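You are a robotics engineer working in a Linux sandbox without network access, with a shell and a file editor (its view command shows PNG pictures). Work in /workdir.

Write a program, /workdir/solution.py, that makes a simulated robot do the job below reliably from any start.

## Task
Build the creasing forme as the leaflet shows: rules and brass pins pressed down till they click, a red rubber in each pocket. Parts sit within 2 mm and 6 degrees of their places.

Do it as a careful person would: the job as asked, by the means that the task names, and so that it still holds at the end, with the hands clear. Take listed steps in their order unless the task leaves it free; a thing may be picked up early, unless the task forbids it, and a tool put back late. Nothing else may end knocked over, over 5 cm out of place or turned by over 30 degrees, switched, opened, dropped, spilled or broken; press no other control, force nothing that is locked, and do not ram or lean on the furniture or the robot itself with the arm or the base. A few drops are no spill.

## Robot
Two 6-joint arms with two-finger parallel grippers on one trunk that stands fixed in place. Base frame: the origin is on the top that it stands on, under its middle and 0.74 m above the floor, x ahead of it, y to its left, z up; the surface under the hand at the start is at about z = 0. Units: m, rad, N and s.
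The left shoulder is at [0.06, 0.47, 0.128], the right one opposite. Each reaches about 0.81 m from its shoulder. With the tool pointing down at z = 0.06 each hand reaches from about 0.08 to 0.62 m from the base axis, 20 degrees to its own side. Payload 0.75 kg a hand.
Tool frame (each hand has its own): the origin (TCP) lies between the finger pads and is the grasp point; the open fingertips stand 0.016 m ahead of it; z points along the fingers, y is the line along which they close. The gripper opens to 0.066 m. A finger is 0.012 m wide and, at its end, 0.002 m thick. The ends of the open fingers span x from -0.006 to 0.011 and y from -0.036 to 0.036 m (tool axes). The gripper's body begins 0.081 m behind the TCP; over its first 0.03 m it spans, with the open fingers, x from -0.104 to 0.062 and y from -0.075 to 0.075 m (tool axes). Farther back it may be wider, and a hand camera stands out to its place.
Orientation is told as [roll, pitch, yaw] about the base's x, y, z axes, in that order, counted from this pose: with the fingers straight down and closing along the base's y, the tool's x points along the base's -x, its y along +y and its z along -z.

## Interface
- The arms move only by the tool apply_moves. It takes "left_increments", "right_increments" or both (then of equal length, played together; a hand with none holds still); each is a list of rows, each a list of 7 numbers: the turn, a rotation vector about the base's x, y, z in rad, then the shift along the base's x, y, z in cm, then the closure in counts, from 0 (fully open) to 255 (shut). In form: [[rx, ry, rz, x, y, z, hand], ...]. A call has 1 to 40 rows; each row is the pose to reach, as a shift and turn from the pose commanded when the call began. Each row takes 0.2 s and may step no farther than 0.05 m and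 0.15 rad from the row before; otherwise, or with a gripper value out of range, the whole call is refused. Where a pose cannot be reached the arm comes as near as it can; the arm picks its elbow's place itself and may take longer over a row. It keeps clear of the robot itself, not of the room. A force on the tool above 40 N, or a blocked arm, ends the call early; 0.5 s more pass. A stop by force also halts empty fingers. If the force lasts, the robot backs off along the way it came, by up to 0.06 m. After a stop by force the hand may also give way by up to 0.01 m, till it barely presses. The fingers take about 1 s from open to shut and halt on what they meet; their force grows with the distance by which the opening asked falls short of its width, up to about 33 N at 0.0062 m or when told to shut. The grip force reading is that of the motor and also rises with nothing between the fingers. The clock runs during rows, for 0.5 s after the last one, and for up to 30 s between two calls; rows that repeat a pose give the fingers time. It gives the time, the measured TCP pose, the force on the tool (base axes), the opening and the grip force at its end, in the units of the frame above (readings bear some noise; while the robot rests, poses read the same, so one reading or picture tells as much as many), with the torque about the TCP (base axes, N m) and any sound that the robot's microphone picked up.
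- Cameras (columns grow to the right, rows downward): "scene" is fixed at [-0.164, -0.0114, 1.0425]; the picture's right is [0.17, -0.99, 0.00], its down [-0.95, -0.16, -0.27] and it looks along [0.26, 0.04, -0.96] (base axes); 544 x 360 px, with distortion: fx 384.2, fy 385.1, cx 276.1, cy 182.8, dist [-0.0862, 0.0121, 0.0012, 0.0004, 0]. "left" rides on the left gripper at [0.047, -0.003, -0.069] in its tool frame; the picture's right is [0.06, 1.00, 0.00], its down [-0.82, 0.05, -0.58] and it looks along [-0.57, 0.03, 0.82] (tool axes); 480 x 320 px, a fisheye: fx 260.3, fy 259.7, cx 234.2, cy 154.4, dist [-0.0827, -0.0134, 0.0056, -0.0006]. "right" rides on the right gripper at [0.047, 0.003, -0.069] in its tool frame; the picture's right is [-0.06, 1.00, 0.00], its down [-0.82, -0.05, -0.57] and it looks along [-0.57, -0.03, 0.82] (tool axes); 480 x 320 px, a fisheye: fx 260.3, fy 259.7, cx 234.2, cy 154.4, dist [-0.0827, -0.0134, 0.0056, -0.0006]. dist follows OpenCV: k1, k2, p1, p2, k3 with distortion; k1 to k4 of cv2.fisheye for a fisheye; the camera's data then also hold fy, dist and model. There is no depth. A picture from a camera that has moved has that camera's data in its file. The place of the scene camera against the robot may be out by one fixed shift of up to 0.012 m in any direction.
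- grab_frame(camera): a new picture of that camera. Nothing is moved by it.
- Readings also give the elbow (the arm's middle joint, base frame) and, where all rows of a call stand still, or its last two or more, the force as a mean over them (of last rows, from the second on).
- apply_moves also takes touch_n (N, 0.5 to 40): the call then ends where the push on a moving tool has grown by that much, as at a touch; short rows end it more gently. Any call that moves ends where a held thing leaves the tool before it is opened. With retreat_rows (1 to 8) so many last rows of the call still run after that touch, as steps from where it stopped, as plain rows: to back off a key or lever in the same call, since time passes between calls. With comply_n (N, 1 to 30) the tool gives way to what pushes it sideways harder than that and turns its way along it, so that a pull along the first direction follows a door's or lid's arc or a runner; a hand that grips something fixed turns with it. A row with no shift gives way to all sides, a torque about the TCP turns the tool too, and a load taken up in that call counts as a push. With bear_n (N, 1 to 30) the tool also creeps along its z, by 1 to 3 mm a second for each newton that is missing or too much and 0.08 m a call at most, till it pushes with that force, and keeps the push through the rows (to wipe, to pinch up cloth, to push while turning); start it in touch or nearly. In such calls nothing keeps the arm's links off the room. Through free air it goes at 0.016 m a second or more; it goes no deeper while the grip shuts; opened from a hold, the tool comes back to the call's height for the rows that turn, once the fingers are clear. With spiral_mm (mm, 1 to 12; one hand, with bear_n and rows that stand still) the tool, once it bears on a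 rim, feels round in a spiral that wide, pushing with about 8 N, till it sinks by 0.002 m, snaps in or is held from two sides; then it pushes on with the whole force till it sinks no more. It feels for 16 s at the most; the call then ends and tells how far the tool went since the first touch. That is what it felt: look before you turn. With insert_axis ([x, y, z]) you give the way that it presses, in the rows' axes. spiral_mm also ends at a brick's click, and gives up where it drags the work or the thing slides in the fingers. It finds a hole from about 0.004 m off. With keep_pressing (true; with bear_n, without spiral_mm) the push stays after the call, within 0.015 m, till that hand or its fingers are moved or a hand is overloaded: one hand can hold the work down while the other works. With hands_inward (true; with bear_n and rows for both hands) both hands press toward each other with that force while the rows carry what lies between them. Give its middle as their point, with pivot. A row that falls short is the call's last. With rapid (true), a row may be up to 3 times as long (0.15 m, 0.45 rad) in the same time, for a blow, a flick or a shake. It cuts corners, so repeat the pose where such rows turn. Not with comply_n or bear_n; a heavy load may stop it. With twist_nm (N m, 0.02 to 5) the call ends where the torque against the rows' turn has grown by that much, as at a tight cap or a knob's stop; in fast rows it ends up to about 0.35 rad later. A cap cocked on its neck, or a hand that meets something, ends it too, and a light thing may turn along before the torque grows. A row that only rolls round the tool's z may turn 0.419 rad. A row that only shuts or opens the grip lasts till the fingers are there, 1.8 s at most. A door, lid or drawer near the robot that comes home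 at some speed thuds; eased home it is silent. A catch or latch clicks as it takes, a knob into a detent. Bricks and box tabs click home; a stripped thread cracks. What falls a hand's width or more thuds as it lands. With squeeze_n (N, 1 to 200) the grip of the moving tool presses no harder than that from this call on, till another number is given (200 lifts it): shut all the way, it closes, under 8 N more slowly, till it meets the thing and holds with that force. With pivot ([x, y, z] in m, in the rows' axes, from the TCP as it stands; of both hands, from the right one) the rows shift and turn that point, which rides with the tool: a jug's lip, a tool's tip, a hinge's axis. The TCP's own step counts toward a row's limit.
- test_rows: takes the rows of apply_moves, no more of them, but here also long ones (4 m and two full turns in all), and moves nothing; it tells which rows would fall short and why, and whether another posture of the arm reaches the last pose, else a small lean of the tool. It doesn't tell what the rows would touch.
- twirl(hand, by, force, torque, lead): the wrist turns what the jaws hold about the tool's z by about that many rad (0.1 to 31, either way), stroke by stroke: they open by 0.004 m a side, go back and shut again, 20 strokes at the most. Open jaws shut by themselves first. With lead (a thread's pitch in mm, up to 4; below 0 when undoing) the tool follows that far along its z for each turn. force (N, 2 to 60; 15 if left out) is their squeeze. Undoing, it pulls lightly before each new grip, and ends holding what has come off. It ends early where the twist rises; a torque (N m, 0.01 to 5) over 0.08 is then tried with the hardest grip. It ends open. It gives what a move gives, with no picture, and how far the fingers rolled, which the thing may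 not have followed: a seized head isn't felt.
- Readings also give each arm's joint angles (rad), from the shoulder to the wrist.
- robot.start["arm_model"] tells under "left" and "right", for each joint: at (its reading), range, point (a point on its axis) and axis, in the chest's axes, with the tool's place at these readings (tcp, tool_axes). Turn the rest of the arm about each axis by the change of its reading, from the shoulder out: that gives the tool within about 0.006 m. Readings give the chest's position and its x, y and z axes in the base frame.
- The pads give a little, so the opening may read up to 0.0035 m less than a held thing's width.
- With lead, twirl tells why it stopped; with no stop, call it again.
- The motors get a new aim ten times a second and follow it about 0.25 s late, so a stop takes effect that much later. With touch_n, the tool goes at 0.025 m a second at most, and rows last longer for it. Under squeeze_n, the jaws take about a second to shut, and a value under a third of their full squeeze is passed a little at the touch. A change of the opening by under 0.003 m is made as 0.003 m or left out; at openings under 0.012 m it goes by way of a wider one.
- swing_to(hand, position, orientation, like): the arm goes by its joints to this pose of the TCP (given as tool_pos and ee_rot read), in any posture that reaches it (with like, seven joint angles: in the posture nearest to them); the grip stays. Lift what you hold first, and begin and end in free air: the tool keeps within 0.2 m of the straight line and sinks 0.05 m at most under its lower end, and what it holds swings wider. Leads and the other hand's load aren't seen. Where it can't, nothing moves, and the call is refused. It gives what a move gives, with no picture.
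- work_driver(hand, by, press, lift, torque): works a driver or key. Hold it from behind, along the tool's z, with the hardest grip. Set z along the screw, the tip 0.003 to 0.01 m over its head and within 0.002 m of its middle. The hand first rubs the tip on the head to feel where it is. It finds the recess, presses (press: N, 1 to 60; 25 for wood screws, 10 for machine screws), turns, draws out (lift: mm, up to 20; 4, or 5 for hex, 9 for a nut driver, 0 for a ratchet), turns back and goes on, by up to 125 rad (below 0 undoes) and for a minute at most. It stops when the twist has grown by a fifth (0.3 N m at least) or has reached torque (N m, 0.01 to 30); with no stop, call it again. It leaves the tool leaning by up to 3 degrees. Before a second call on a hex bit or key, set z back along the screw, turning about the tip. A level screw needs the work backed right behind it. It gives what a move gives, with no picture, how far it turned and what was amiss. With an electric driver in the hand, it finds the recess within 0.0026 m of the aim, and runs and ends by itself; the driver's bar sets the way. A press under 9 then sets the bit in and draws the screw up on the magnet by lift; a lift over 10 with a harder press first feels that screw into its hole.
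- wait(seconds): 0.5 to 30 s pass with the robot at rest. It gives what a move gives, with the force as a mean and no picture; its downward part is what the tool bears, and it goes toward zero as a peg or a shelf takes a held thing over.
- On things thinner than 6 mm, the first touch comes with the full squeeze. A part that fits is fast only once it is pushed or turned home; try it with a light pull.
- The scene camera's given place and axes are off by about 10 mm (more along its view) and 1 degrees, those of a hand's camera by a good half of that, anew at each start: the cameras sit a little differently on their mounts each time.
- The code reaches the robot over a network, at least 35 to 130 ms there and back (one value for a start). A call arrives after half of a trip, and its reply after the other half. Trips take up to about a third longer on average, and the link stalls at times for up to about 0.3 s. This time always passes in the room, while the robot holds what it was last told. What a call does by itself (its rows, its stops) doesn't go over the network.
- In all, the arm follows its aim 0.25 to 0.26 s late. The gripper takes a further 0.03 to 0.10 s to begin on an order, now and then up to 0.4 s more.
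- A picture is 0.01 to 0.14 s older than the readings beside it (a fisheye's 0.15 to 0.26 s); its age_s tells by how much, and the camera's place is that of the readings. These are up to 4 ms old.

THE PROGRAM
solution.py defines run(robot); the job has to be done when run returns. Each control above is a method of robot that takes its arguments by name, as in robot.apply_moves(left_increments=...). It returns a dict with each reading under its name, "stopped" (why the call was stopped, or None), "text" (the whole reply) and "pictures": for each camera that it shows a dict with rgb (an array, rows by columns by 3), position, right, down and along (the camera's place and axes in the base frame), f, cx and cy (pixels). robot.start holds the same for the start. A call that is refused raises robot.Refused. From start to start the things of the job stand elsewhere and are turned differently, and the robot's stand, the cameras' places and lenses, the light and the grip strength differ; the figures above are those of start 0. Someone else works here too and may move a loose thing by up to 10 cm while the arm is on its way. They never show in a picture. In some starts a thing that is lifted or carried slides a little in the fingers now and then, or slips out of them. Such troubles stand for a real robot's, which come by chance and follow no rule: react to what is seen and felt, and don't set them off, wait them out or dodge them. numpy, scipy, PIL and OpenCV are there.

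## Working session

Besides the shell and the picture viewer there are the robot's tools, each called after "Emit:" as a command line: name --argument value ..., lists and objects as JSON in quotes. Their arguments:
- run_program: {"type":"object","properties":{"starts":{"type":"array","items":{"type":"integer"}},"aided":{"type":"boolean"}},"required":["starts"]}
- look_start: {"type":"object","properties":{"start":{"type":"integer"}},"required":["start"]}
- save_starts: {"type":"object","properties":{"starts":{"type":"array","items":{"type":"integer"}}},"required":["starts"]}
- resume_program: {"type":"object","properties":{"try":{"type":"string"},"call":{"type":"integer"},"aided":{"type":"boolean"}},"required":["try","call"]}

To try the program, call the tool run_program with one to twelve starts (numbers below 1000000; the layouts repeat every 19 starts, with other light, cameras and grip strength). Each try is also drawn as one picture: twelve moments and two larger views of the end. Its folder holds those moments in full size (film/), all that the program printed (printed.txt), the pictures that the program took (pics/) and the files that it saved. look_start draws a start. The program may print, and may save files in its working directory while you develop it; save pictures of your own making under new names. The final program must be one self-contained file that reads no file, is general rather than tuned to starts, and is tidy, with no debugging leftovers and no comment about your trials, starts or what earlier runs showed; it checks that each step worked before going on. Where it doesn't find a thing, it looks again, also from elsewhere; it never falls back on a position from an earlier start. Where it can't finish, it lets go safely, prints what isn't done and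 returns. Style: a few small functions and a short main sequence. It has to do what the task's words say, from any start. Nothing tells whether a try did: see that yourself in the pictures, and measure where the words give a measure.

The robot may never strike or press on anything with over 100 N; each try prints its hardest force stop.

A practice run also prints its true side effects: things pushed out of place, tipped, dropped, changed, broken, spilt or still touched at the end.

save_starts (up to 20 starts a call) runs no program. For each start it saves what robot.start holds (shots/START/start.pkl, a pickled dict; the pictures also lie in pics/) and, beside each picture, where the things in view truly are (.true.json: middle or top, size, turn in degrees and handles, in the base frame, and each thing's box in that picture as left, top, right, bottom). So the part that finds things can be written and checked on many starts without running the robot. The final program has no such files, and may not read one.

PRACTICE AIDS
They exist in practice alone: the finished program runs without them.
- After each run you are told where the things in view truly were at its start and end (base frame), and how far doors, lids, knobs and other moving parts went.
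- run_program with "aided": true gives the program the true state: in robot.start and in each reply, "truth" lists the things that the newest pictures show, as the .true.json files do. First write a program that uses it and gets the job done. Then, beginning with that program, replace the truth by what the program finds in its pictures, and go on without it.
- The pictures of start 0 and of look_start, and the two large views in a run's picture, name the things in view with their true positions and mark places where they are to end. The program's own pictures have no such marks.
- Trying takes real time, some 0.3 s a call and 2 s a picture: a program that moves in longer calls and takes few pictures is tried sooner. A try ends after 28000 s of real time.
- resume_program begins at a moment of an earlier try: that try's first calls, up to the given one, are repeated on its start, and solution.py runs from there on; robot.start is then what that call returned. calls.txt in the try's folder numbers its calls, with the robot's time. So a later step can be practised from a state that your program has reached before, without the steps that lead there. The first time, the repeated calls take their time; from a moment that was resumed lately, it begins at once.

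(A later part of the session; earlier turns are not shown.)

Emit:
run_program --starts '[1,2,3,5,8,12,15,17]' --aided true

```text
start 1: the program crashed; ended at 70 s after 41 calls; force stops 0; side effects: none; picture: runs/025_start1/film.png
truly, at the start (base frame, m): ejection rubber middle [0.032, -0.115, 0.009], turned -63.0 degrees; ejection rubber middle [0.002, -0.272, 0.009], turned -66.0 degrees; ejection rubber middle [0.073, -0.222, 0.009], turned -53.0 degrees; ejection rubber middle [0.061, -0.329, 0.009], turned -67.0 degrees; long creasing rule middle [0.202, 0.383, 0.022], turned -54.0 degrees; long creasing rule middle [0.223, 0.354, 0.022], turned -54.0 degrees; long creasing rule middle [0.244, 0.325, 0.022], turned -54.0 degrees; long creasing rule middle [0.266, 0.296, 0.022], turned -54.0 degrees; medium creasing rule middle [0.176, -0.31, 0.022], turned -68.0 degrees; medium creasing rule middle [0.209, -0.297, 0.022], turned -68.0 degrees; medium creasing rule middle [0.242, -0.283, 0.022], turned -68.0 degrees; medium creasing rule middle [0.276, -0.27, 0.022], turned -68.0 degrees; short creasing rule middle [0.204, -0.379, 0.022], turned -68.0 degrees; short creasing rule middle [0.237, -0.365, 0.022], turned -68.0 degrees; short creasing rule middle [0.27, -0.352, 0.022], turned -68.0 degrees; short creasing rule middle [0.304, -0.338, 0.022], turned -68.0 degrees
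truly, at the end (base frame, m): ejection rubber middle [0.032, -0.115, 0.009], turned -63.0 degrees; ejection rubber middle [0.002, -0.272, 0.009], turned -66.0 degrees; ejection rubber middle [0.073, -0.222, 0.009], turned -53.0 degrees; ejection rubber middle [0.061, -0.329, 0.009], turned -67.0 degrees; long creasing rule middle [0.201, 0.383, 0.026], turned -54.0 degrees; long creasing rule middle [0.222, 0.355, 0.022], turned -54.0 degrees; long creasing rule middle [0.244, 0.325, 0.022], turned -54.0 degrees; long creasing rule middle [0.265, 0.296, 0.022], turned -54.0 degrees; medium creasing rule middle [0.176, -0.31, 0.022], turned -68.0 degrees; medium creasing rule middle [0.209, -0.297, 0.022], turned -68.0 degrees; medium creasing rule middle [0.242, -0.283, 0.022], turned -68.0 degrees; medium creasing rule middle [0.276, -0.27, 0.022], turned -68.0 degrees; short creasing rule middle [0.204, -0.379, 0.022], turned -68.0 degrees; short creasing rule middle [0.237, -0.365, 0.022], turned -68.0 degrees; short creasing rule middle [0.27, -0.352, 0.022], turned -68.0 degrees; short creasing rule middle [0.304, -0.338, 0.022], turned -68.0 degrees
Traceback (most recent call last):
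  File "solution.py", line 1150, in run
    arm.travel(forme.pose[arm] @ tool_for(arm, above @ at(z=13 * MM)))
    ~~~~~~~~~~^^^^^^^^^^^^^^^^^^^^^^^^^^^^^^^^^^^^^^^^^^^^^^^^^^^^^^^^
  File "solution.py", line 461, in travel
    self.play(path)
    ~~~~~~~~~^^^^^^
  File "solution.py", line 427, in play
    raise Trouble(self.reply['stopped'] or 'the arm fell short')
<run_path>.Trouble: stopped in row 1 (left hand): the held thing left the tool; the commanded pose is now the measured one

start 2: the program ran to its end; ended at 797 s after 762 calls; force stops 0; side effects: none; picture: runs/025_start2/film.png
truly, at the start (base frame, m): ejection rubber middle [0.091, -0.15, 0.009], turned -55.0 degrees; ejection rubber middle [0.017, -0.121, 0.009], turned -69.0 degrees; ejection rubber middle [0.017, -0.198, 0.009], turned -85.0 degrees; ejection rubber middle [0.09, -0.276, 0.009], turned -62.0 degrees; long creasing rule middle [0.169, 0.337, 0.022], turned -65.0 degrees; long creasing rule middle [0.184, 0.305, 0.022], turned -65.0 degrees; long creasing rule middle [0.199, 0.272, 0.022], turned -65.0 degrees; long creasing rule middle [0.214, 0.239, 0.022], turned -65.0 degrees; medium creasing rule middle [0.15, -0.26, 0.022], turned -79.0 degrees; medium creasing rule middle [0.186, -0.253, 0.022], turned -79.0 degrees; medium creasing rule middle [0.221, -0.246, 0.022], turned -79.0 degrees; medium creasing rule middle [0.256, -0.239, 0.022], turned -79.0 degrees; short creasing rule middle [0.165, -0.332, 0.022], turned -79.0 degrees; short creasing rule middle [0.2, -0.325, 0.022], turned -79.0 degrees; short creasing rule middle [0.236, -0.318, 0.022], turned -79.0 degrees; short creasing rule middle [0.271, -0.311, 0.022], turned -79.0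 degrees
truly, at the end (base frame, m): ejection rubber middle [0.091, -0.15, 0.009], turned -55.0 degrees; ejection rubber middle [0.017, -0.121, 0.009], turned -69.0 degrees; ejection rubber middle [0.017, -0.198, 0.009], turned -85.0 degrees; ejection rubber middle [0.09, -0.276, 0.009], turned -62.0 degrees; long creasing rule middle [0.175, -0.05, 0.018], turned -90.0 degrees; long creasing rule middle [0.184, 0.305, 0.022], turned -65.0 degrees; long creasing rule middle [0.199, 0.272, 0.022], turned -65.0 degrees; long creasing rule middle [0.214, 0.239, 0.022], turned -65.0 degrees; medium creasing rule middle [0.26, 0.08, 0.017], turned -90.0 degrees; medium creasing rule middle [0.186, -0.253, 0.022], turned -78.0 degrees; medium creasing rule middle [0.221, -0.246, 0.022], turned -78.0 degrees; medium creasing rule middle [0.256, -0.239, 0.022], turned -78.0 degrees; short creasing rule middle [0.222, 0.03, 0.017], turned -90.0 degrees; short creasing rule middle [0.201, -0.326, 0.022], turned -78.0 degrees; short creasing rule middle [0.236, -0.318, 0.022], turned -78.0 degrees; short creasing rule middle [0.271, -0.311, 0.022], turned -78.0 degrees

start 3: the program ran to its end; ended at 748 s after 723 calls; force stops 0; side effects: none; picture: runs/025_start3/film.png
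truly, at the start (base frame, m): ejection rubber middle [0.346, 0.154, 0.009], turned 109.0 degrees; ejection rubber middle [0.243, 0.319, 0.009], turned 96.0 degrees; ejection rubber middle [0.293, 0.278, 0.009], turned 122.0 degrees; ejection rubber middle [0.185, 0.473, 0.009], turned 59.0 degrees; long creasing rule middle [0.105, -0.283, 0.022], turned 58.0 degrees; long creasing rule middle [0.125, -0.252, 0.022], turned 58.0 degrees; long creasing rule middle [0.144, -0.222, 0.022], turned 58.0 degrees; long creasing rule middle [0.163, -0.192, 0.022], turned 58.0 degrees; medium creasing rule middle [0.095, 0.236, 0.022], turned 85.0 degrees; medium creasing rule middle [0.059, 0.239, 0.022], turned 85.0 degrees; medium creasing rule middle [0.023, 0.243, 0.022], turned 85.0 degrees; medium creasing rule middle [-0.013, 0.246, 0.022], turned 85.0 degrees; short creasing rule middle [0.101, 0.31, 0.022], turned 85.0 degrees; short creasing rule middle [0.066, 0.313, 0.022], turned 85.0 degrees; short creasing rule middle [0.03, 0.316, 0.022], turned 85.0 degrees; short creasing rule middle [-0.006, 0.32, 0.022], turned 85.0 degrees
truly, at the end (base frame, m): ejection rubber middle [0.346, 0.154, 0.009], turned 109.0 degrees; ejection rubber middle [0.243, 0.319, 0.009], turned 96.0 degrees; ejection rubber middle [0.293, 0.278, 0.009], turned 122.0 degrees; ejection rubber middle [0.185, 0.473, 0.009], turned 59.0 degrees; long creasing rule middle [0.175, 0.04, 0.018], turned -90.0 degrees; long creasing rule middle [0.124, -0.253, 0.022], turned 57.0 degrees; long creasing rule middle [0.143, -0.223, 0.022], turned 57.0 degrees; long creasing rule middle [0.163, -0.193, 0.022], turned 57.0 degrees; medium creasing rule middle [0.09, -0.029, 0.022], turned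 90.0 degrees; medium creasing rule middle [0.024, 0.243, 0.022], turned 85.0 degrees; medium creasing rule middle [-0.012, 0.246, 0.022], turned 85.0 degrees; short creasing rule middle [0.222, 0.12, 0.017], turned 90.0 degrees; short creasing rule middle [0.03, 0.317, 0.022], turned 85.0 degrees; short creasing rule middle [-0.006, 0.32, 0.022], turned 85.0 degrees; brass lay pin middle [0.174, -0.317, 0.022], turned 57.0 degrees; brass lay pin middle [0.198, -0.28, 0.022], turned 57.0 degrees

start 5: the program crashed; ended at 74 s after 43 calls; force stops 0; side effects: forme long is still touched; picture: runs/025_start5/film.png
truly, at the start (base frame, m): ejection rubber middle [0.562, 0.158, 0.009], turned 129.0 degrees; ejection rubber middle [0.562, 0.217, 0.009], turned 102.0 degrees; ejection rubber middle [0.598, 0.274, 0.009], turned 126.0 degrees; ejection rubber middle [0.541, 0.373, 0.009], turned 103.0 degrees; long creasing rule middle [0.36, -0.373, 0.022], turned 72.0 degrees; long creasing rule middle [0.371, -0.338, 0.022], turned 72.0 degrees; long creasing rule middle [0.382, -0.304, 0.022], turned 72.0 degrees; long creasing rule middle [0.393, -0.27, 0.022], turned 72.0 degrees; medium creasing rule middle [0.455, 0.27, 0.022], turned 89.0 degrees; medium creasing rule middle [0.419, 0.27, 0.022], turned 89.0 degrees; medium creasing rule middle [0.383, 0.271, 0.022], turned 89.0 degrees; medium creasing rule middle [0.347, 0.272, 0.022], turned 89.0 degrees; short creasing rule middle [0.457, 0.344, 0.022], turned 89.0 degrees; short creasing rule middle [0.421, 0.344, 0.022], turned 89.0 degrees; short creasing rule middle [0.385, 0.345, 0.022], turned 89.0 degrees; short creasing rule middle [0.349, 0.346, 0.022], turned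 89.0 degrees
truly, at the end (base frame, m): ejection rubber middle [0.562, 0.158, 0.009], turned 129.0 degrees; ejection rubber middle [0.562, 0.217, 0.009], turned 102.0 degrees; ejection rubber middle [0.598, 0.274, 0.009], turned 126.0 degrees; ejection rubber middle [0.541, 0.373, 0.009], turned 103.0 degrees; long creasing rule middle [0.425, -0.017, 0.068], turned -90.0 degrees; long creasing rule middle [0.371, -0.339, 0.022], turned 73.0 degrees; long creasing rule middle [0.382, -0.305, 0.022], turned 73.0 degrees; long creasing rule middle [0.393, -0.27, 0.022], turned 73.0 degrees; medium creasing rule middle [0.455, 0.27, 0.022], turned 89.0 degrees; medium creasing rule middle [0.419, 0.27, 0.022], turned 89.0 degrees; medium creasing rule middle [0.383, 0.271, 0.022], turned 89.0 degrees; medium creasing rule middle [0.347, 0.272, 0.022], turned 89.0 degrees; short creasing rule middle [0.457, 0.344, 0.022], turned 89.0 degrees; short creasing rule middle [0.421, 0.344, 0.022], turned 89.0 degrees; short creasing rule middle [0.385, 0.345, 0.022], turned 89.0 degrees; short creasing rule middle [0.349, 0.346, 0.022], turned 89.0 degrees
Traceback (most recent call last):
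  File "solution.py", line 1151, in run
    check_hold(arm, sight(arm, forme, wide=True), False)
                    ~~~~~^^^^^^^^^^^^^^^^^^^^^^^
  File "solution.py", line 658, in sight
    raise Trouble(f'the {board.name} was not seen')
<run_path>.Trouble: the forme was not seen

start 8: the program ran to its end; ended at 716 s after 705 calls; force stops 0; side effects: none; picture: runs/025_start8/film.png
truly, at the start (base frame, m): ejection rubber middle [0.017, -0.253, 0.009], turned -126.0 degrees; ejection rubber middle [0.003, -0.297, 0.009], turned -104.0 degrees; ejection rubber middle [0.124, -0.249, 0.009], turned -115.0 degrees; long creasing rule middle [0.203, 0.369, 0.022], turned -64.0 degrees; long creasing rule middle [0.218, 0.336, 0.022], turned -64.0 degrees; long creasing rule middle [0.234, 0.304, 0.022], turned -64.0 degrees; long creasing rule middle [0.249, 0.271, 0.022], turned -64.0 degrees; medium creasing rule middle [0.235, -0.243, 0.022], turned -121.0 degrees; medium creasing rule middle [0.266, -0.262, 0.022], turned -121.0 degrees; medium creasing rule middle [0.297, -0.28, 0.022], turned -121.0 degrees; medium creasing rule middle [0.328, -0.298, 0.022], turned -121.0 degrees; short creasing rule middle [0.197, -0.307, 0.022], turned -121.0 degrees; short creasing rule middle [0.228, -0.325, 0.022], turned -121.0 degrees; short creasing rule middle [0.259, -0.344, 0.022], turned -121.0 degrees; short creasing rule middle [0.29, -0.362, 0.022], turned -121.0 degrees; brass lay pin middle [0.137, 0.327, 0.022], turned -64.0 degrees
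truly, at the end (base frame, m): ejection rubber middle [0.017, -0.253, 0.009], turned -126.0 degrees; ejection rubber middle [0.003, -0.297, 0.009], turned -104.0 degrees; ejection rubber middle [0.124, -0.249, 0.009], turned -115.0 degrees; long creasing rule middle [0.202, 0.369, 0.022], turned -64.0 degrees; long creasing rule middle [0.175, -0.05, 0.018], turned -90.0 degrees; long creasing rule middle [0.233, 0.305, 0.022], turned -64.0 degrees; long creasing rule middle [0.249, 0.272, 0.022], turned -64.0 degrees; medium creasing rule middle [0.09, -0.02, 0.017], turned -90.0 degrees; medium creasing rule middle [0.267, -0.262, 0.022], turned -121.0 degrees; medium creasing rule middle [0.298, -0.28, 0.022], turned -121.0 degrees; medium creasing rule middle [0.329, -0.299, 0.022], turned -121.0 degrees; short creasing rule middle [0.128, 0.03, 0.017], turned -90.0 degrees; short creasing rule middle [0.291, -0.362, 0.022], turned -121.0 degrees; brass lay pin middle [0.137, 0.328, 0.022], turned -64.0 degrees; brass lay pin middle [0.156, 0.287, 0.022], turned -64.0 degrees; brass lay pin middle [0.176, 0.247, 0.022], turned -64.0 degrees

start 12: the program ran to its end; ended at 888 s after 906 calls; force stops 0; side effects: none; picture: runs/025_start12/film.png
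truly, at the start (base frame, m): ejection rubber middle [0.163, 0.119, 0.009], turned 95.0 degrees; ejection rubber middle [0.346, 0.098, 0.009], turned 52.0 degrees; ejection rubber middle [0.252, 0.139, 0.009], turned 140.0 degrees; ejection rubber middle [0.318, 0.321, 0.009], turned 100.0 degrees; long creasing rule middle [0.206, -0.371, 0.022], turned 98.0 degrees; long creasing rule middle [0.201, -0.335, 0.022], turned 98.0 degrees; long creasing rule middle [0.196, -0.3, 0.022], turned 98.0 degrees; long creasing rule middle [0.191, -0.264, 0.022], turned 98.0 degrees; medium creasing rule middle [0.194, 0.255, 0.022], turned 108.0 degrees; medium creasing rule middle [0.16, 0.244, 0.022], turned 108.0 degrees; medium creasing rule middle [0.126, 0.233, 0.022], turned 108.0 degrees; medium creasing rule middle [0.091, 0.222, 0.022], turned 108.0 degrees; short creasing rule middle [0.172, 0.326, 0.022], turned 108.0 degrees; short creasing rule middle [0.138, 0.315, 0.022], turned 108.0 degrees; short creasing rule middle [0.103, 0.304, 0.022], turned 108.0 degrees; brass lay pin middle [0.281, -0.351, 0.022], turned 98.0 degrees
truly, at the end (base frame, m): ejection rubber middle [0.163, 0.119, 0.009], turned 95.0 degrees; ejection rubber middle [0.346, 0.098, 0.009], turned 52.0 degrees; ejection rubber middle [0.252, 0.139, 0.009], turned 140.0 degrees; ejection rubber middle [0.318, 0.321, 0.009], turned 100.0 degrees; long creasing rule middle [0.206, -0.372, 0.022], turned 98.0 degrees; long creasing rule middle [0.175, 0.0, 0.017], turned 90.0 degrees; long creasing rule middle [0.196, -0.3, 0.022], turned 98.0 degrees; long creasing rule middle [0.191, -0.265, 0.022], turned 98.0 degrees; medium creasing rule middle [0.194, 0.255, 0.022], turned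 108.0 degrees; medium creasing rule middle [0.128, -0.13, 0.018], turned 90.0 degrees; medium creasing rule middle [0.126, 0.234, 0.022], turned 108.0 degrees; short creasing rule middle [0.222, -0.08, 0.017], turned 90.0 degrees; brass lay pin middle [0.281, -0.352, 0.022], turned 98.0 degrees; brass lay pin middle [0.275, -0.308, 0.022], turned 98.0 degrees; brass lay pin middle [0.269, -0.263, 0.022], turned 98.0 degrees; long rule holder middle [0.22, -0.315, 0.009], turned 98.0 degrees

start 15: the program ran to its end; ended at 867 s after 874 calls; force stops 0; side effects: none; picture: runs/025_start15/film.png
truly, at the start (base frame, m): ejection rubber middle [0.082, -0.154, 0.009], turned -43.0 degrees; ejection rubber middle [0.126, -0.305, 0.009], turned -96.0 degrees; long creasing rule middle [0.307, 0.283, 0.022], turned -94.0 degrees; long creasing rule middle [0.305, 0.247, 0.022], turned -94.0 degrees; long creasing rule middle [0.302, 0.211, 0.022], turned -94.0 degrees; long creasing rule middle [0.299, 0.175, 0.022], turned -94.0 degrees; medium creasing rule middle [0.206, -0.204, 0.022], turned -78.0 degrees; medium creasing rule middle [0.241, -0.196, 0.022], turned -78.0 degrees; medium creasing rule middle [0.276, -0.189, 0.022], turned -78.0 degrees; medium creasing rule middle [0.311, -0.182, 0.022], turned -78.0 degrees; short creasing rule middle [0.221, -0.276, 0.022], turned -78.0 degrees; short creasing rule middle [0.256, -0.269, 0.022], turned -78.0 degrees; short creasing rule middle [0.291, -0.262, 0.022], turned -78.0 degrees; short creasing rule middle [0.326, -0.254, 0.022], turned -78.0 degrees; brass lay pin middle [0.23, 0.28, 0.022], turned -94.0 degrees; brass lay pin middle [0.226, 0.235, 0.022], turned -94.0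 degrees
truly, at the end (base frame, m): ejection rubber middle [0.082, -0.154, 0.009], turned -43.0 degrees; ejection rubber middle [0.126, -0.305, 0.009], turned -96.0 degrees; long creasing rule middle [0.307, 0.283, 0.022], turned -94.0 degrees; long creasing rule middle [0.305, 0.247, 0.022], turned -94.0 degrees; long creasing rule middle [0.302, 0.211, 0.022], turned -94.0 degrees; long creasing rule middle [0.175, -0.05, 0.017], turned 90.0 degrees; medium creasing rule middle [0.26, 0.08, 0.018], turned -90.0 degrees; medium creasing rule middle [0.24, -0.197, 0.022], turned -78.0 degrees; medium creasing rule middle [0.276, -0.189, 0.022], turned -78.0 degrees; medium creasing rule middle [0.311, -0.182, 0.022], turned -78.0 degrees; short creasing rule middle [0.222, 0.03, 0.018], turned -90.0 degrees; short creasing rule middle [0.255, -0.269, 0.022], turned -78.0 degrees; short creasing rule middle [0.291, -0.262, 0.022], turned -78.0 degrees; short creasing rule middle [0.326, -0.255, 0.022], turned -78.0 degrees; brass lay pin middle [0.23, 0.28, 0.022], turned -94.0 degrees; brass lay pin middle [0.226, 0.235, 0.022], turned -94.0 degrees

start 17: the program crashed; ended at 658 s after 629 calls; force stops 0; side effects: forme medium is still touched; picture: runs/025_start17/film.png
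truly, at the start (base frame, m): ejection rubber middle [0.022, -0.178, 0.009], turned -93.0 degrees; ejection rubber middle [-0.001, -0.224, 0.009], turned -92.0 degrees; ejection rubber middle [0.041, -0.32, 0.009], turned -92.0 degrees; ejection rubber middle [0.127, -0.348, 0.009], turned -127.0 degrees; long creasing rule middle [0.116, 0.317, 0.022], turned -99.0 degrees; long creasing rule middle [0.111, 0.281, 0.022], turned -99.0 degrees; long creasing rule middle [0.105, 0.245, 0.022], turned -99.0 degrees; long creasing rule middle [0.1, 0.21, 0.022], turned -99.0 degrees; medium creasing rule middle [0.207, -0.252, 0.022], turned -63.0 degrees; medium creasing rule middle [0.239, -0.236, 0.022], turned -63.0 degrees; medium creasing rule middle [0.271, -0.219, 0.022], turned -63.0 degrees; medium creasing rule middle [0.303, -0.203, 0.022], turned -63.0 degrees; short creasing rule middle [0.24, -0.318, 0.022], turned -63.0 degrees; short creasing rule middle [0.272, -0.302, 0.022], turned -63.0 degrees; short creasing rule middle [0.304, -0.286, 0.022], turned -63.0 degrees; short creasing rule middle [0.336, -0.269, 0.022], turned -63.0 degrees
truly, at the end (base frame, m): ejection rubber middle [0.022, -0.178, 0.009], turned -93.0 degrees; ejection rubber middle [-0.001, -0.224, 0.009], turned -92.0 degrees; ejection rubber middle [0.041, -0.32, 0.009], turned -92.0 degrees; ejection rubber middle [0.127, -0.348, 0.009], turned -127.0 degrees; long creasing rule middle [0.116, 0.317, 0.022], turned -99.0 degrees; long creasing rule middle [0.175, -0.05, 0.017], turned -90.0 degrees; long creasing rule middle [0.105, 0.245, 0.022], turned -99.0 degrees; long creasing rule middle [0.1, 0.21, 0.022], turned -99.0 degrees; medium creasing rule middle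 [0.262, 0.079, 0.053], turned -91.0 degrees; medium creasing rule middle [0.239, -0.236, 0.022], turned -63.0 degrees; medium creasing rule middle [0.271, -0.22, 0.022], turned -63.0 degrees; medium creasing rule middle [0.303, -0.204, 0.022], turned -63.0 degrees; short creasing rule middle [0.24, -0.319, 0.022], turned -63.0 degrees; short creasing rule middle [0.272, -0.302, 0.022], turned -63.0 degrees; short creasing rule middle [0.304, -0.286, 0.022], turned -63.0 degrees; short creasing rule middle [0.336, -0.27, 0.022], turned -63.0 degrees
Traceback (most recent call last):
  File "solution.py", line 1164, in run
    place(arm, forme, seat, turn, True)
    ~~~~~^^^^^^^^^^^^^^^^^^^^^^^^^^^^^^
  File "solution.py", line 947, in place
    raise Trouble(f'the {kind.name} does not go in')
<run_path>.Trouble: the medium rule does not go in
```

```bash
cd /workdir && ls -la --time-style=full-iso runs/025*/out.txt runs/025*/solution.py | cut -c30-; cat runs/025*/out.txt | grep '^T' | cut -c1-14 | sort | uniq -c;  for d in runs/025*; do tail -1 $d/printed.txt | cut -c1-200; done
```

```text
7 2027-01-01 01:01:01.397989331 +0000 runs/025_start1/out.txt
9 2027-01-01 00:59:33.911133384 +0000 runs/025_start1/solution.py
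0 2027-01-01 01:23:48.482046993 +0000 runs/025_start12/out.txt
9 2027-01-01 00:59:48.547678583 +0000 runs/025_start12/solution.py
4 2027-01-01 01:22:52.814044645 +0000 runs/025_start15/out.txt
9 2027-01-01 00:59:46.721493367 +0000 runs/025_start15/solution.py
5 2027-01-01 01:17:09.766030175 +0000 runs/025_start17/out.txt
9 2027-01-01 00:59:33.931403328 +0000 runs/025_start17/solution.py
4 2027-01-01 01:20:36.431924129 +0000 runs/025_start2/out.txt
9 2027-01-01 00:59:33.906256770 +0000 runs/025_start2/solution.py
6 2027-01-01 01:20:02.442037459 +0000 runs/025_start3/out.txt
9 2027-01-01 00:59:48.763692657 +0000 runs/025_start3/solution.py
1 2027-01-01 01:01:14.297989875 +0000 runs/025_start5/out.txt
9 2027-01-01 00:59:33.796700742 +0000 runs/025_start5/solution.py
0 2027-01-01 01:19:15.810035492 +0000 runs/025_start8/out.txt
9 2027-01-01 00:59:48.292629350 +0000 runs/025_start8/solution.py
      1 T !! m 12 (-1,
      1 T !! m 12 (1, 
      1 T !! m 18 (-1,
      1 T !! m 18 (1, 
      1 T !! s 18 (-1,
     10 T OK l r12 way
      8 T OK l r18 way
     12 T OK m r12 way
     10 T OK m r18 way
     13 T OK s r12 way
      8 T OK s r18 way
      4 T XX l r12 way
      6 T XX l r18 way
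      8 T XX m r12 way
      7 T XX m r18 way
      3 T XX s r12 way
      7 T XX s r18 way
<run_path>.Trouble: stopped in row 1 (left hand): the held thing left the tool; the commanded pose is now the measured one
<run_path>.Trouble: the medium rule does not go in
<run_path>.Trouble: the forme was not seen
```

```bash
cd /workdir; ls; ls src dev runs; wc -l src/*; cat src/10_base.py src/20_things.py src/30_arm.py
```

```text
dev
pics
runs
shots
solution.py
src
src_v1
start0
v
dev:
X0.pkl
an2.py
an3.py
an4.py
an5.py
ba1.py
ba2.py
ba3.py
cam.py
coarse.pkl
coarse.py
e10.py
e11.py
e12.py
e13.py
e14.py
e15.py
e3.py
e4.py
e5.py
e6.py
e7.py
e8.py
e9.py
f_T.pkl
fing.py
fitv.py
fr1.py
fr2.py
fr3.py
harness.py
kin.py
lib.py
main1.py
mk.sh
o.sh
seq.py
sheet.py
st.py
state.py
t1.py
t2.py
t3.py
t4.py
t5.py
t6.py
t7.py
track.py
xlib.py
xlib2.py
zoom.py

runs:
002_start7
003_start0
004_start0
005_start0
007_start0
008_start0
009_start0
010_start0
011_start0
012_start0
013_start0
014_start0
015_start0
016_start0
017_start0
018_start0
019_start0
020_start0
021_start0
022_start0
023_start0
024_start1
024_start3
024_start8
025_start1
025_start12
025_start15
025_start17
025_start2
025_start3
025_start5
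025_start8

src:
10_base.py
20_things.py
30_arm.py
40_find.py
50_work.py
60_main.py
  195 src/10_base.py
  106 src/20_things.py
  188 src/30_arm.py
  202 src/40_find.py
  278 src/50_work.py
   87 src/60_main.py
 1056 total
"""Builds the creasing forme: long, medium and short rules, then rubbers, then brass pins."""
from collections import namedtuple
from itertools import product

import cv2
import numpy as np
from scipy import ndimage
from scipy.optimize import least_squares
from scipy.spatial.transform import Rotation

MM, DEG = 0.001, np.pi / 180


class Trouble(Exception):
    """A step did not work out."""


# ---------------------------------------------------------------- poses (4 x 4 matrices)

def pose(turn=(0, 0, 0), shift=(0, 0, 0)):
    T = np.eye(4)
    T[:3, :3] = Rotation.from_rotvec(turn).as_matrix()
    T[:3, 3] = shift
    return T


def at(x=0.0, y=0.0, z=0.0, yaw=0.0):
    return pose((0, 0, yaw), (x, y, z))


def from_axes(axes, origin):
    u, _, v = np.linalg.svd(np.array(axes, float).T)
    T = at(*origin)
    T[:3, :3] = u @ v
    return T


def inv(T):
    return np.linalg.inv(T)


def apply(T, points):
    return np.asarray(points) @ T[:3, :3].T + T[:3, 3]


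def gap(start, end):
    """The turn and the shift, in the outer frame, that lead from one pose to another."""
    turn = Rotation.from_matrix(end[:3, :3] @ start[:3, :3].T).as_rotvec()
    return np.r_[turn, end[:3, 3] - start[:3, 3]]


def moved(T, step):
    out = pose(step[:3]) @ T
    out[:3, 3] = T[:3, 3] + step[3:]
    return out


def yaw_of(T):
    return np.arctan2(T[1, 0], T[0, 0])


def unit(v):
    return v / (np.linalg.norm(v, axis=-1, keepdims=True) + 1e-12)


DOWN = pose((0, np.pi, 0))


# ---------------------------------------------------------------- pictures

class Picture:
    def __init__(self, data):
        self.rgb = data['rgb']
        self.pose = from_axes([data['right'], data['down'], data['along']], data['position'])
        self.focal = np.array([data['f'], data.get('fy', data['f'])])
        self.centre = np.array([data['cx'], data['cy']])
        self.dist = np.array(data.get('dist', np.zeros(5)), float)
        self.fisheye = data.get('model') == 'fisheye'
        linear = cv2.GaussianBlur((self.rgb.astype(np.float32) / 255) ** 2.2, (0, 0), 0.6)
        self.light = linear[..., 0]
        self.warmth, self.redness, self.brass = (linear @ np.float32(mix) for mix in ([1, 0, -1], [1, -1.6, 0], [1, 0, -3.5]))
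        self.free = np.ones(self.rgb.shape[:2], np.uint8)

    def pixels(self, points):
        """Where points, given in the camera's frame, appear."""
        k = self.dist
        if self.fisheye:
            r = np.hypot(points[..., 0], points[..., 1]) + 1e-12
            t = np.minimum(np.arctan2(r, points[..., 2]), 1.5)
            flat = points[..., :2] * (t * np.polyval([*k[3::-1], 1], t * t) / r)[..., None]
        else:
            x, y = np.moveaxis(points[..., :2] / np.maximum(points[..., 2:], 1e-3), -1, 0)
            r2 = np.minimum(x * x + y * y, 2)
            gain = np.polyval([k[4], k[1], k[0], 1], r2)
            flat = np.stack([x * gain + 2 * k[2] * x * y + k[3] * (r2 + 2 * x * x),
                             y * gain + 2 * k[3] * x * y + k[2] * (r2 + 2 * y * y)], -1)
        return flat * self.focal + self.centre

    def ground(self, pixel, height):
        """The point at this height that a pixel shows."""
        ray = np.r_[(pixel - self.centre) / self.focal, 1]
        for _ in range(30):
            ray[:2] += (pixel - self.pixels(ray)) / self.focal
        ray = self.pose[:3, :3] @ ray
        return self.pose[:3, 3] + ray * (height - self.pose[2, 3]) / min(ray[2], -1e-3)

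    def sample(self, image, pixels, outside=0.0):
        return ndimage.map_coordinates(image, [pixels[..., 1], pixels[..., 0]], order=1, cval=outside)

    def hide(self, pixels, margin=4):
        outline = [np.int32(np.clip(pixels, -2000, 2000))]
        cv2.fillPoly(self.free, outline, 0)
        cv2.polylines(self.free, outline, True, 0, 2 * margin)


# ---------------------------------------------------------------- fitting edge models
# An edge model is an array of samples: a point, the edge's direction, and the way to its brighter side.

def edge(a, b, brighter, step=3 * MM, trim=1 * MM):
    a, b = np.array(a, float), np.array(b, float)
    length = np.linalg.norm(b - a)
    count = max(1, int((length - 2 * trim) / step))
    along = trim + (np.arange(count) + 0.5) / count * (length - 2 * trim)
    return np.array([[a + unit(b - a) * s, unit(b - a), brighter] for s in along])


def rectangle(T, length, width, sign=1, step=3 * MM):
    """The rim of a dark patch in the plane z = 0 of T, or with sign -1 of a bright one."""
    corners = apply(T, np.array([[1, -1, 0], [1, 1, 0], [-1, 1, 0], [-1, -1, 0]]) * [length / 2, width / 2, 0])
    return np.vstack([edge(a, b, sign * np.cross(unit(b - a), T[:3, 2]), step)
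                      for a, b in zip(corners, np.roll(corners, -1, 0))])


def circle(T, radius, sign=1):
    angles = np.arange(20) * np.pi / 10
    out = np.c_[np.cos(angles), np.sin(angles), 0 * angles] @ T[:3, :3].T
    return np.stack([T[:3, 3] + radius * out, np.cross(T[:3, 2], out), sign * out], 1)


def outline(corners, T):
    """The outline of a bright convex body with these corners, at the pose T in the camera's frame."""
    seen = apply(T, corners)
    hull = corners[cv2.convexHull(np.float32(seen[:, :2] / seen[:, 2:]), returnPoints=False)[:, 0]]
    eye, parts = inv(T)[:3, 3], []
    for a, b in zip(hull, np.roll(hull, -1, 0)):
        across = unit(np.cross(b - a, a - eye))
        parts.append(edge(a, b, across * np.sign(across @ (corners.mean(0) - a)), 1 * MM, 0.1 * np.linalg.norm(b - a)))
    return np.vstack(parts)


def find_edges(pic, image, T, model, reach, contrast=0.012):
    """Searches across each sample for a step up in the image; gives its place, normal, and what was in view and found."""
    points = apply(T, model[:, 0])
    here = pic.pixels(points)
    along, bright = (pic.pixels(points + 1e-4 * model[:, k] @ T[:3, :3].T) - here for k in (1, 2))
    along = unit(along)
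    normal = np.c_[-along[:, 1], along[:, 0]]
    normal *= np.sign((normal * bright).sum(1))[:, None]
    offsets = np.arange(-reach - 1, reach + 1.1, 0.5)
    line = here[:, None] + normal[:, None] * offsets[:, None]
    profile = sum(pic.sample(image, line + k * along[:, None], np.nan) for k in (-1, 0, 1)) / 3
    slope, offsets = np.nan_to_num(profile[:, 2:] - profile[:, :-2]), offsets[1:-1]
    peak = (slope[:, 1:-1] >= slope[:, :-2]) & (slope[:, 1:-1] >= slope[:, 2:])
    best = 1 + np.argmax(peak * slope[:, 1:-1] * np.exp(-0.5 * (offsets[1:-1] / reach) ** 2), 1)
    a, b, c = (slope[np.arange(len(best)), best + k] for k in (-1, 0, 1))
    found = here + normal * (offsets[best] + np.clip(0.25 * (a - c) / (a - 2 * b + c - 1e-9), -0.25, 0.25))[:, None]
    in_view = pic.sample(pic.free, here) > 0
    return found, normal, in_view, in_view & (b >= a) & (b >= c) & (b > contrast) & (pic.sample(pic.free, found) > 0)


Fit = namedtuple('Fit', 'pose hits share')


def fit_pose(pic, image, guess, model, doubt, reaches=(8, 5, 3, 2), centre=None):
    """Pose of a model in the camera's frame. The guess is in doubt by these turns and shifts in the frame centre."""
    T, total = guess, np.zeros(6)
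    centre = at(z=0.1) if centre is None else centre
    prior = np.diag(1 / np.array(doubt) ** 2)
    for reach in reaches:
        found, normal, in_view, good = find_edges(pic, image, T, model, reach)
        for _ in range(4):
            points = apply(T, model[:, 0])
            here = pic.pixels(points)
            miss = ((here - found) * normal).sum(1)
            slope = np.stack([((pic.pixels(points + 1e-6 * e) - here) * normal).sum(1) / 1e-6 for e in centre[:3, :3].T], 1)
            J = np.c_[np.cross(apply(inv(centre), points), slope), slope]
            weight = good / (1 + (miss / (0.35 * reach)) ** 2) ** 2 / reach
            step = -np.linalg.solve(J.T @ (J * weight[:, None]) + prior, J.T @ (weight * miss) + prior @ total)
            T, total = centre @ pose(step[:3], step[3:]) @ inv(centre) @ T, total + step
    hits = good & (abs(miss) < 1)
    return Fit(T, hits, hits.sum() / max(in_view.sum(), 40))


def doubt_of(turn, shift):
    return np.r_[np.broadcast_to(turn, 3) * DEG, np.broadcast_to(shift, 3) * MM]


# ---------------------------------------------------------------- the things, as the leaflet and the racks have them

class Kind:
    """A kind of part. Its own frame has the origin in the middle of its top and x along its length."""

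    def __init__(self, name, size, proud, grip_depth, channel):
        self.name, self.channel = name, channel
        self.size, self.proud, self.grip_depth = np.array(size) * MM, proud * MM, grip_depth * MM
        self.corners = np.array([[x, y, z] for x in (-0.5, 0.5) for y in (-0.5, 0.5) for z in (0, -1)]) * self.size


LONG, MEDIUM, SHORT = RULES = [Kind(name + ' rule', (length, 3, 23), 11, 9, 'warmth')
                               for name, length in (('long', 84), ('medium', 54), ('short', 34))]
RUBBER = Kind('rubber', (28, 16, 18), 13, 8, 'redness')
PIN = Kind('brass pin', (10, 10, 23), 11, 9, 'brass')
PIN.corners = np.array([[r * np.cos(a), r * np.sin(a), -z] for a in np.arange(24) * np.pi / 12
                        for r, z in ((4.2, 0), (5, 0.8), (5, 22.2), (4.2, 23))]) * MM
BOARD_TOP, RACK_PROUD = 18 * MM, 14.4 * MM


class Seat:
    """A slot, pocket or hole: its middle on the board's top, with x along its length."""

    def __init__(self, kind, x, y, yaw=0, proud=None, full=False):
        self.kind, self.pose, self.full = kind, at(x * MM, y * MM, 0, yaw * DEG), full
        self.top = self.pose @ at(z=kind.proud if proud is None else proud)


class Board:
    """The forme or a rack. Each arm keeps its own idea of where the board's top lies."""

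    def __init__(self, name, size, seats, fixed=False):
        self.name, self.size, self.seats, self.fixed, self.pose = name, np.array(size) * MM, seats, fixed, {}

    def empty(self, kind):
        return [seat for seat in self.seats if seat.kind is kind and not seat.full]

    def place_for(self, arm):
        return self.pose.get(arm, next(iter(self.pose.values())))

    def model(self):
        parts = [rectangle(at(), *self.size, sign=-1, step=4 * MM)]
        for seat in self.seats:
            length, width, _ = seat.kind.size
            play = 0.9 * MM if seat.kind is RUBBER else 0.4 * MM
            if seat.full and seat.kind in RULES:
                parts.append(rectangle(seat.top, length, width - 0.4 * MM))
            elif not seat.full:
                parts.append(circle(seat.pose, width / 2) if seat.kind is PIN else rectangle(seat.pose, length + play, width + play))
        return np.vstack(parts)

    def fit(self, pic, guess, doubt, reaches):
        return fit_pose(pic, pic.warmth, guess, self.model(), doubt, reaches)


class LooseRubber(Board):
    """A rubber that stands on the top: a board with one seat."""

    def __init__(self):
        super().__init__('rubber', (28, 16), [Seat(RUBBER, 0, 0, proud=0, full=True)])

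    def fit(self, pic, guess, doubt, reaches):
        return fit_outline(pic, RUBBER, guess, doubt * [0.2, 0.2, 4, 1, 1, 0.3], reaches)


def fit_outline(pic, kind, guess, doubt, reaches, pivot=at()):
    for reach in (reaches, reaches[-2:]):
        fit = fit_pose(pic, getattr(pic, kind.channel), guess, outline(kind.corners, guess), doubt, reach, guess @ pivot)
        guess = fit.pose
    return fit


def make_boards():
    forme = Board('forme', (270, 216),
                  [Seat(LONG, x, 0, 90) for x in (60, 0, -40, -100)]
                  + [Seat(MEDIUM, x, y) for x, y in ((-70, 85), (-70, 47), (30, -85), (30, -47))]
                  + [Seat(SHORT, x, y) for x in (-20, 80) for y in (47, -47)]
                  + [Seat(RUBBER, x, 0, 90) for x in (-70, -20, 30, 80)]
                  + [Seat(PIN, x, y) for x, y in ((119, 18), (100, -88), (-85, -88))], fixed=True)
    rows = (-54, -18, 18, 54)
    long_rack = Board('rack of long rules', (149, 149), [Seat(LONG, x, 22, 90, RACK_PROUD, True) for x in rows]
                      + [Seat(PIN, x, -54, 0, RACK_PROUD, True) for x in (-45, 0, 45)])
    short_rack = Board('rack of short rules', (149, 149),
                       [Seat(kind, x, y, 0, RACK_PROUD, True) for kind, x in ((MEDIUM, -32), (SHORT, 42)) for y in rows])
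    return forme, [long_rack, short_rack]


# Outer, end and inner edge of a finger (tool frame, y from its pad), each with the way off the finger.
FINGER = np.array([[[6.3, 2.2, 15], [11.45, 14.45, -12], [0, 1000, 0]],
                   [[5, -0.2, 16], [-4, -0.1, 16.35], [0, -1000, 0]],
                   [[-5.6, 0.3, 12], [-22.9, 5.15, -35], [0, -1000, 0]]]) * MM
FINGERTIP = 16 * MM
HAND = np.array([[x, y, -81] for x in (-104, 62) for y in (-75, 75)]) * MM


def finger_model(opening):
    return np.vstack([edge((a + [0, opening / 2, 0]) * mirror, (b + [0, opening / 2, 0]) * mirror, off * mirror, 1 * MM, 0)
                      for mirror in np.array([[1, 1, 1], [1, -1, 1]]) for a, b, off in FINGER])


def finger_outline(opening, side):
    corners = np.array([[16, 90, -26], [16, 25, -25], [6.3, 0, 17], [-5, 0, 17], [-40, 9, -70], [-40, 90, -70]]) * MM
    corners = (corners + [0, opening / 2, 0]) * [1, side, 1]
    return np.vstack([np.linspace(a, b, 8) for a, b in zip(corners, np.roll(corners, -1, 0))])


# ---------------------------------------------------------------- an arm

JOINTS = [0, 1, 3, 4, 5, 6]
STIFFNESS = np.array([43, 265, 227, 10, 37, 10])
SLACK = np.array([0.3, 2.5, 0.5, 0.3, 0.3, 0.3]) / 1000
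FULL_OPENING = 66 * MM
STRETCHED = 0.55


def detour(points, centre, room):
    """Bends a line of points so that it keeps this much room round an upright obstacle, as far as its ends allow."""
    out = (points - centre) * [1, 1, 0]
    distance, along = np.linalg.norm(out, axis=1), np.linalg.norm(points - points[0], axis=1)
    wanted = np.minimum(room, np.minimum(distance[0] + along, distance[-1] + along[::-1]))
    return points + unit(out) * np.maximum(wanted - distance, 0)[:, None]


class Arm:
    """Moves one arm and sees with its camera. Poses are true ones: the readings, corrected by what the camera saw."""

    def __init__(self, robot, side):
        model, chest = robot.start['arm_model'][side], np.array(robot.start['chest position'])
        self.robot, self.side, self.other, self.parked = robot, side, None, False
        self.grip, self.load, self.held, self.heard, self.failed_at = 0, None, None, '', []
        self.home, self.range = np.array(model['at'])[JOINTS], np.array(model['range'])[JOINTS]
        self.axes, self.points = unit(np.array(model['axis'])[JOINTS]), np.array(model['point'])[JOINTS] + chest
        self.home_tool = from_axes(model['tool_axes'], model['tcp'] + chest)
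        self.shoulder = self.points[1]
        self.offsets, self.way = np.zeros(6), np.zeros(6)
        self.read(robot.start)
        self.settle()
        self.camera = inv(self.forward(self.joints)) @ Picture(robot.start['pictures'][side]).pose

    def read(self, reply):
        self.reply = reply
        self.joints = np.array(reply[self.side + '_joint angles'])[JOINTS]
        self.opening = reply[self.side + '_opening']
        self.heard += str(reply.get('heard', ''))

    @property
    def clicked(self):
        return self.heard.rfind('snap') > self.heard.rfind('pop')

    def forward(self, joints, jacobian=False):
        T, axes, points = np.eye(4), [], []
        turns = Rotation.from_rotvec(self.axes * (joints - self.home)[:, None]).as_matrix()
        for axis, point, turn in zip(self.axes, self.points, turns):
            axes.append(T[:3, :3] @ axis)
            points.append(apply(T, point))
            T[:3, 3] += T[:3, :3] @ (point - turn @ point)
            T[:3, :3] = T[:3, :3] @ turn
        T = T @ self.home_tool
        return (T, np.hstack([axes, np.cross(axes, T[:3, 3] - points)]).T) if jacobian else T

    @property
    def tool(self):
        return self.forward(self.joints + self.offsets)

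    def heading(self, point):
        """The yaw at which the hand's camera looks away from the shoulder."""
        return np.arctan2(*(point[:2] - self.shoulder[:2])[::-1])

    def solve(self, target, seed=None):
        """The joint readings that truly put the tool at the target, elbow up; None if there are none."""
        if seed is None:
            bearing = self.heading(target[:3, 3])
            roll = (yaw_of(target @ DOWN) - bearing + np.pi) % (2 * np.pi) - np.pi
            waist = self.home[0] + self.axes[0, 2] * (bearing - self.heading(self.points[4]))
            seed = np.array([waist, 0.3, 1.6, 0, 1.2, np.sign(self.axes[5, 2]) * roll])
        joints = seed + self.offsets
        for _ in range(20):
            T, J = self.forward(joints, True)
            error = gap(T, target)
            if abs(error).max() < 1e-5:
                joints = joints - self.offsets
                return joints if (abs(joints - self.range.mean(1)) < np.diff(self.range)[:, 0] / 2 - 0.04).all() else None
            step = np.linalg.solve(J.T @ J + 1e-6 * np.eye(6), J.T @ error)
            joints = joints + step / max(1, abs(step).max() / 0.4)
        return None

    def crowding(self, T):
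        """By how much the hand, at this tool pose, is too near its arm's base or the camera pole."""
        low, high, middle, front = apply(T, np.array([[0, 0, -55], [0, 0, -200], [0, 0, -90], [-100, 0, -95]]) * MM)[:, :2]
        base = min(np.linalg.norm(point - self.shoulder[:2]) for point in (low, high))
        behind_pole = 0.09 - middle[0] if middle[1] * self.shoulder[1] < 0 else 0
        return max(0, 0.175 - base, 0.11 - np.linalg.norm(middle), 0.05 - np.linalg.norm(front), behind_pole)

    def command(self, joints, wrench=np.zeros(6)):
        """The aim that brings the soft joints to these angles against sag and friction, and exerts a wrench there."""
        T, J = self.forward(joints + self.offsets, True)
        reach = np.linalg.norm((T[:3, 3] - self.shoulder)[:2])
        sag = np.array([0, 3 - 60 * reach, -7, 0, 0, 0]) / 1000
        play = np.array([2, 8 + 25 * reach, 5.8, 2.2, 2.7, 3.5]) / 1000
        return joints + sag + self.way * play + J.T @ wrench / STIFFNESS

    def settle(self):
        """In free air: takes the place that the arm has reached as the one it was sent to."""
        self.want, self.turned, self.aim = self.joints, self.joints, self.command(self.joints)

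    def play(self, path, wrenches=None, rest=2, **options):
        """Leads the joints through a list of angles and lets them come to rest."""
        aims = [self.aim]
        for joints, wrench in zip(path, wrenches or np.zeros((len(path), 6))):
            before = self.way[1]
            self.turned = np.where(self.way * (joints - self.turned) > 0, joints, self.turned)
            self.way = np.where(abs(joints - self.turned) > SLACK, np.sign(joints - self.turned), self.way)
            if self.way[1] != before:
                aims.append(self.command(self.want, wrench))
            self.want = joints
            aims.append(self.command(joints, wrench))
        poses = [self.forward(self.aim)]
        for a, b in zip(aims, aims[1:]):
            step = gap(self.forward(a), self.forward(b))
            count = 1 + int(max(np.linalg.norm(step[:3]) / 0.145, np.linalg.norm(step[3:]) / 0.048))
            poses += [self.forward(q) for q in np.linspace(a, b, count + 1)[1:]]
        poses, self.aim = poses + poses[-1:] * rest, aims[-1]
        for first in range(0, len(poses) - 1, 40):
            rows = [[*(gap(poses[first], T) * [1, 1, 1, 100, 100, 100]).tolist(), self.grip] for T in poses[first + 1:first + 41]]
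            self.read(self.robot.apply_moves(**{self.side + '_increments': rows}, **options))
            if brief(self): say('    *', self.reply['clock'], brief(self))
            if self.reply['stopped'] or 'out of reach' in self.reply['text']:
                self.way = np.zeros(6)
                self.settle()
                raise Trouble(self.reply['stopped'] or 'the arm fell short')

    def follow(self, targets, wrenches=None, **options):
        path = [self.want]
        for target in targets:
            path.append(self.solve(target, path[-1]))
            if path[-1] is None:
                raise Trouble('a pose is out of reach')
        self.play(path[1:], wrenches, **options)

    def go(self, target, step=35 * MM, **options):
        """Goes on a straight line to a pose in free air."""
        start = self.forward(self.want + self.offsets)
        way = gap(start, target)
        count = 1 + int(max(np.linalg.norm(way[:3]) / 0.13, np.linalg.norm(way[3:]) / step))
        self.follow([moved(start, way * (k + 1) / count) for k in range(count)], **options)
        self.settle()

    def travel(self, target, parking=False):
        """Goes to a pose above the work, whichever way round the wrist has to turn, once the other arm is away."""
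        goal, self.parked = self.solve(target), parking
        if goal is None:
            raise Trouble('a pose is out of reach')
        if not parking:
            self.other.park()
        start = self.forward(self.want + self.offsets)[:3, 3]
        count = 1 + int(max(np.linalg.norm(target[:3, 3] - start) / (42 * MM), np.linalg.norm(gap(self.tool, target)[:3]) / 0.13,
                            abs(goal - self.want)[5] / 0.2))
        path, points = [], detour(detour(np.linspace(start, target[:3, 3], count + 1), self.shoulder, 0.21), np.zeros(3), 0.16)
        for joints, point in zip(np.linspace(self.want, goal, count + 1)[1:], points[1:]):
            T = self.forward(joints + self.offsets)
            T[:3, 3] = point
            straight = self.solve(T, joints)
            path.append(joints if straight is None else straight)
        self.play(path)
        self.settle()

    def rise(self, height):
        """Goes straight up, at first slowly, from where the tool is."""
        start = self.tool
        self.settle()
        self.follow([at(z=z) @ start for z in (2 * MM, 6 * MM, 11 * MM, 17 * MM, height)], rest=0)
        self.settle()

    def park(self):
        if not self.parked:
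            point = self.shoulder + [0.25, 0, 0.11]
            self.travel(at(*point) @ DOWN, parking=True)

    def open_to(self, width):
        """Sets the opening for the moves to come."""
        self.grip = int(round(255 * (1 - width / FULL_OPENING)))

    def look(self, masked=True):
        reply = self.robot.grab_frame(camera=self.side)
        self.heard += str(reply.get('heard', ''))
        pic = Picture(reply['pictures'][self.side])
        rows, columns = np.indices(pic.free.shape)
        pic.free[np.hypot(columns - pic.centre[0], rows - pic.centre[1]) > 0.88 * pic.focal[0]] = 0
        for side in (1, -1) * masked:
            pic.hide(pic.pixels(apply(inv(self.camera), finger_outline(self.opening, side))), 3)
        pic.pose = self.tool @ self.camera
        return pic
```

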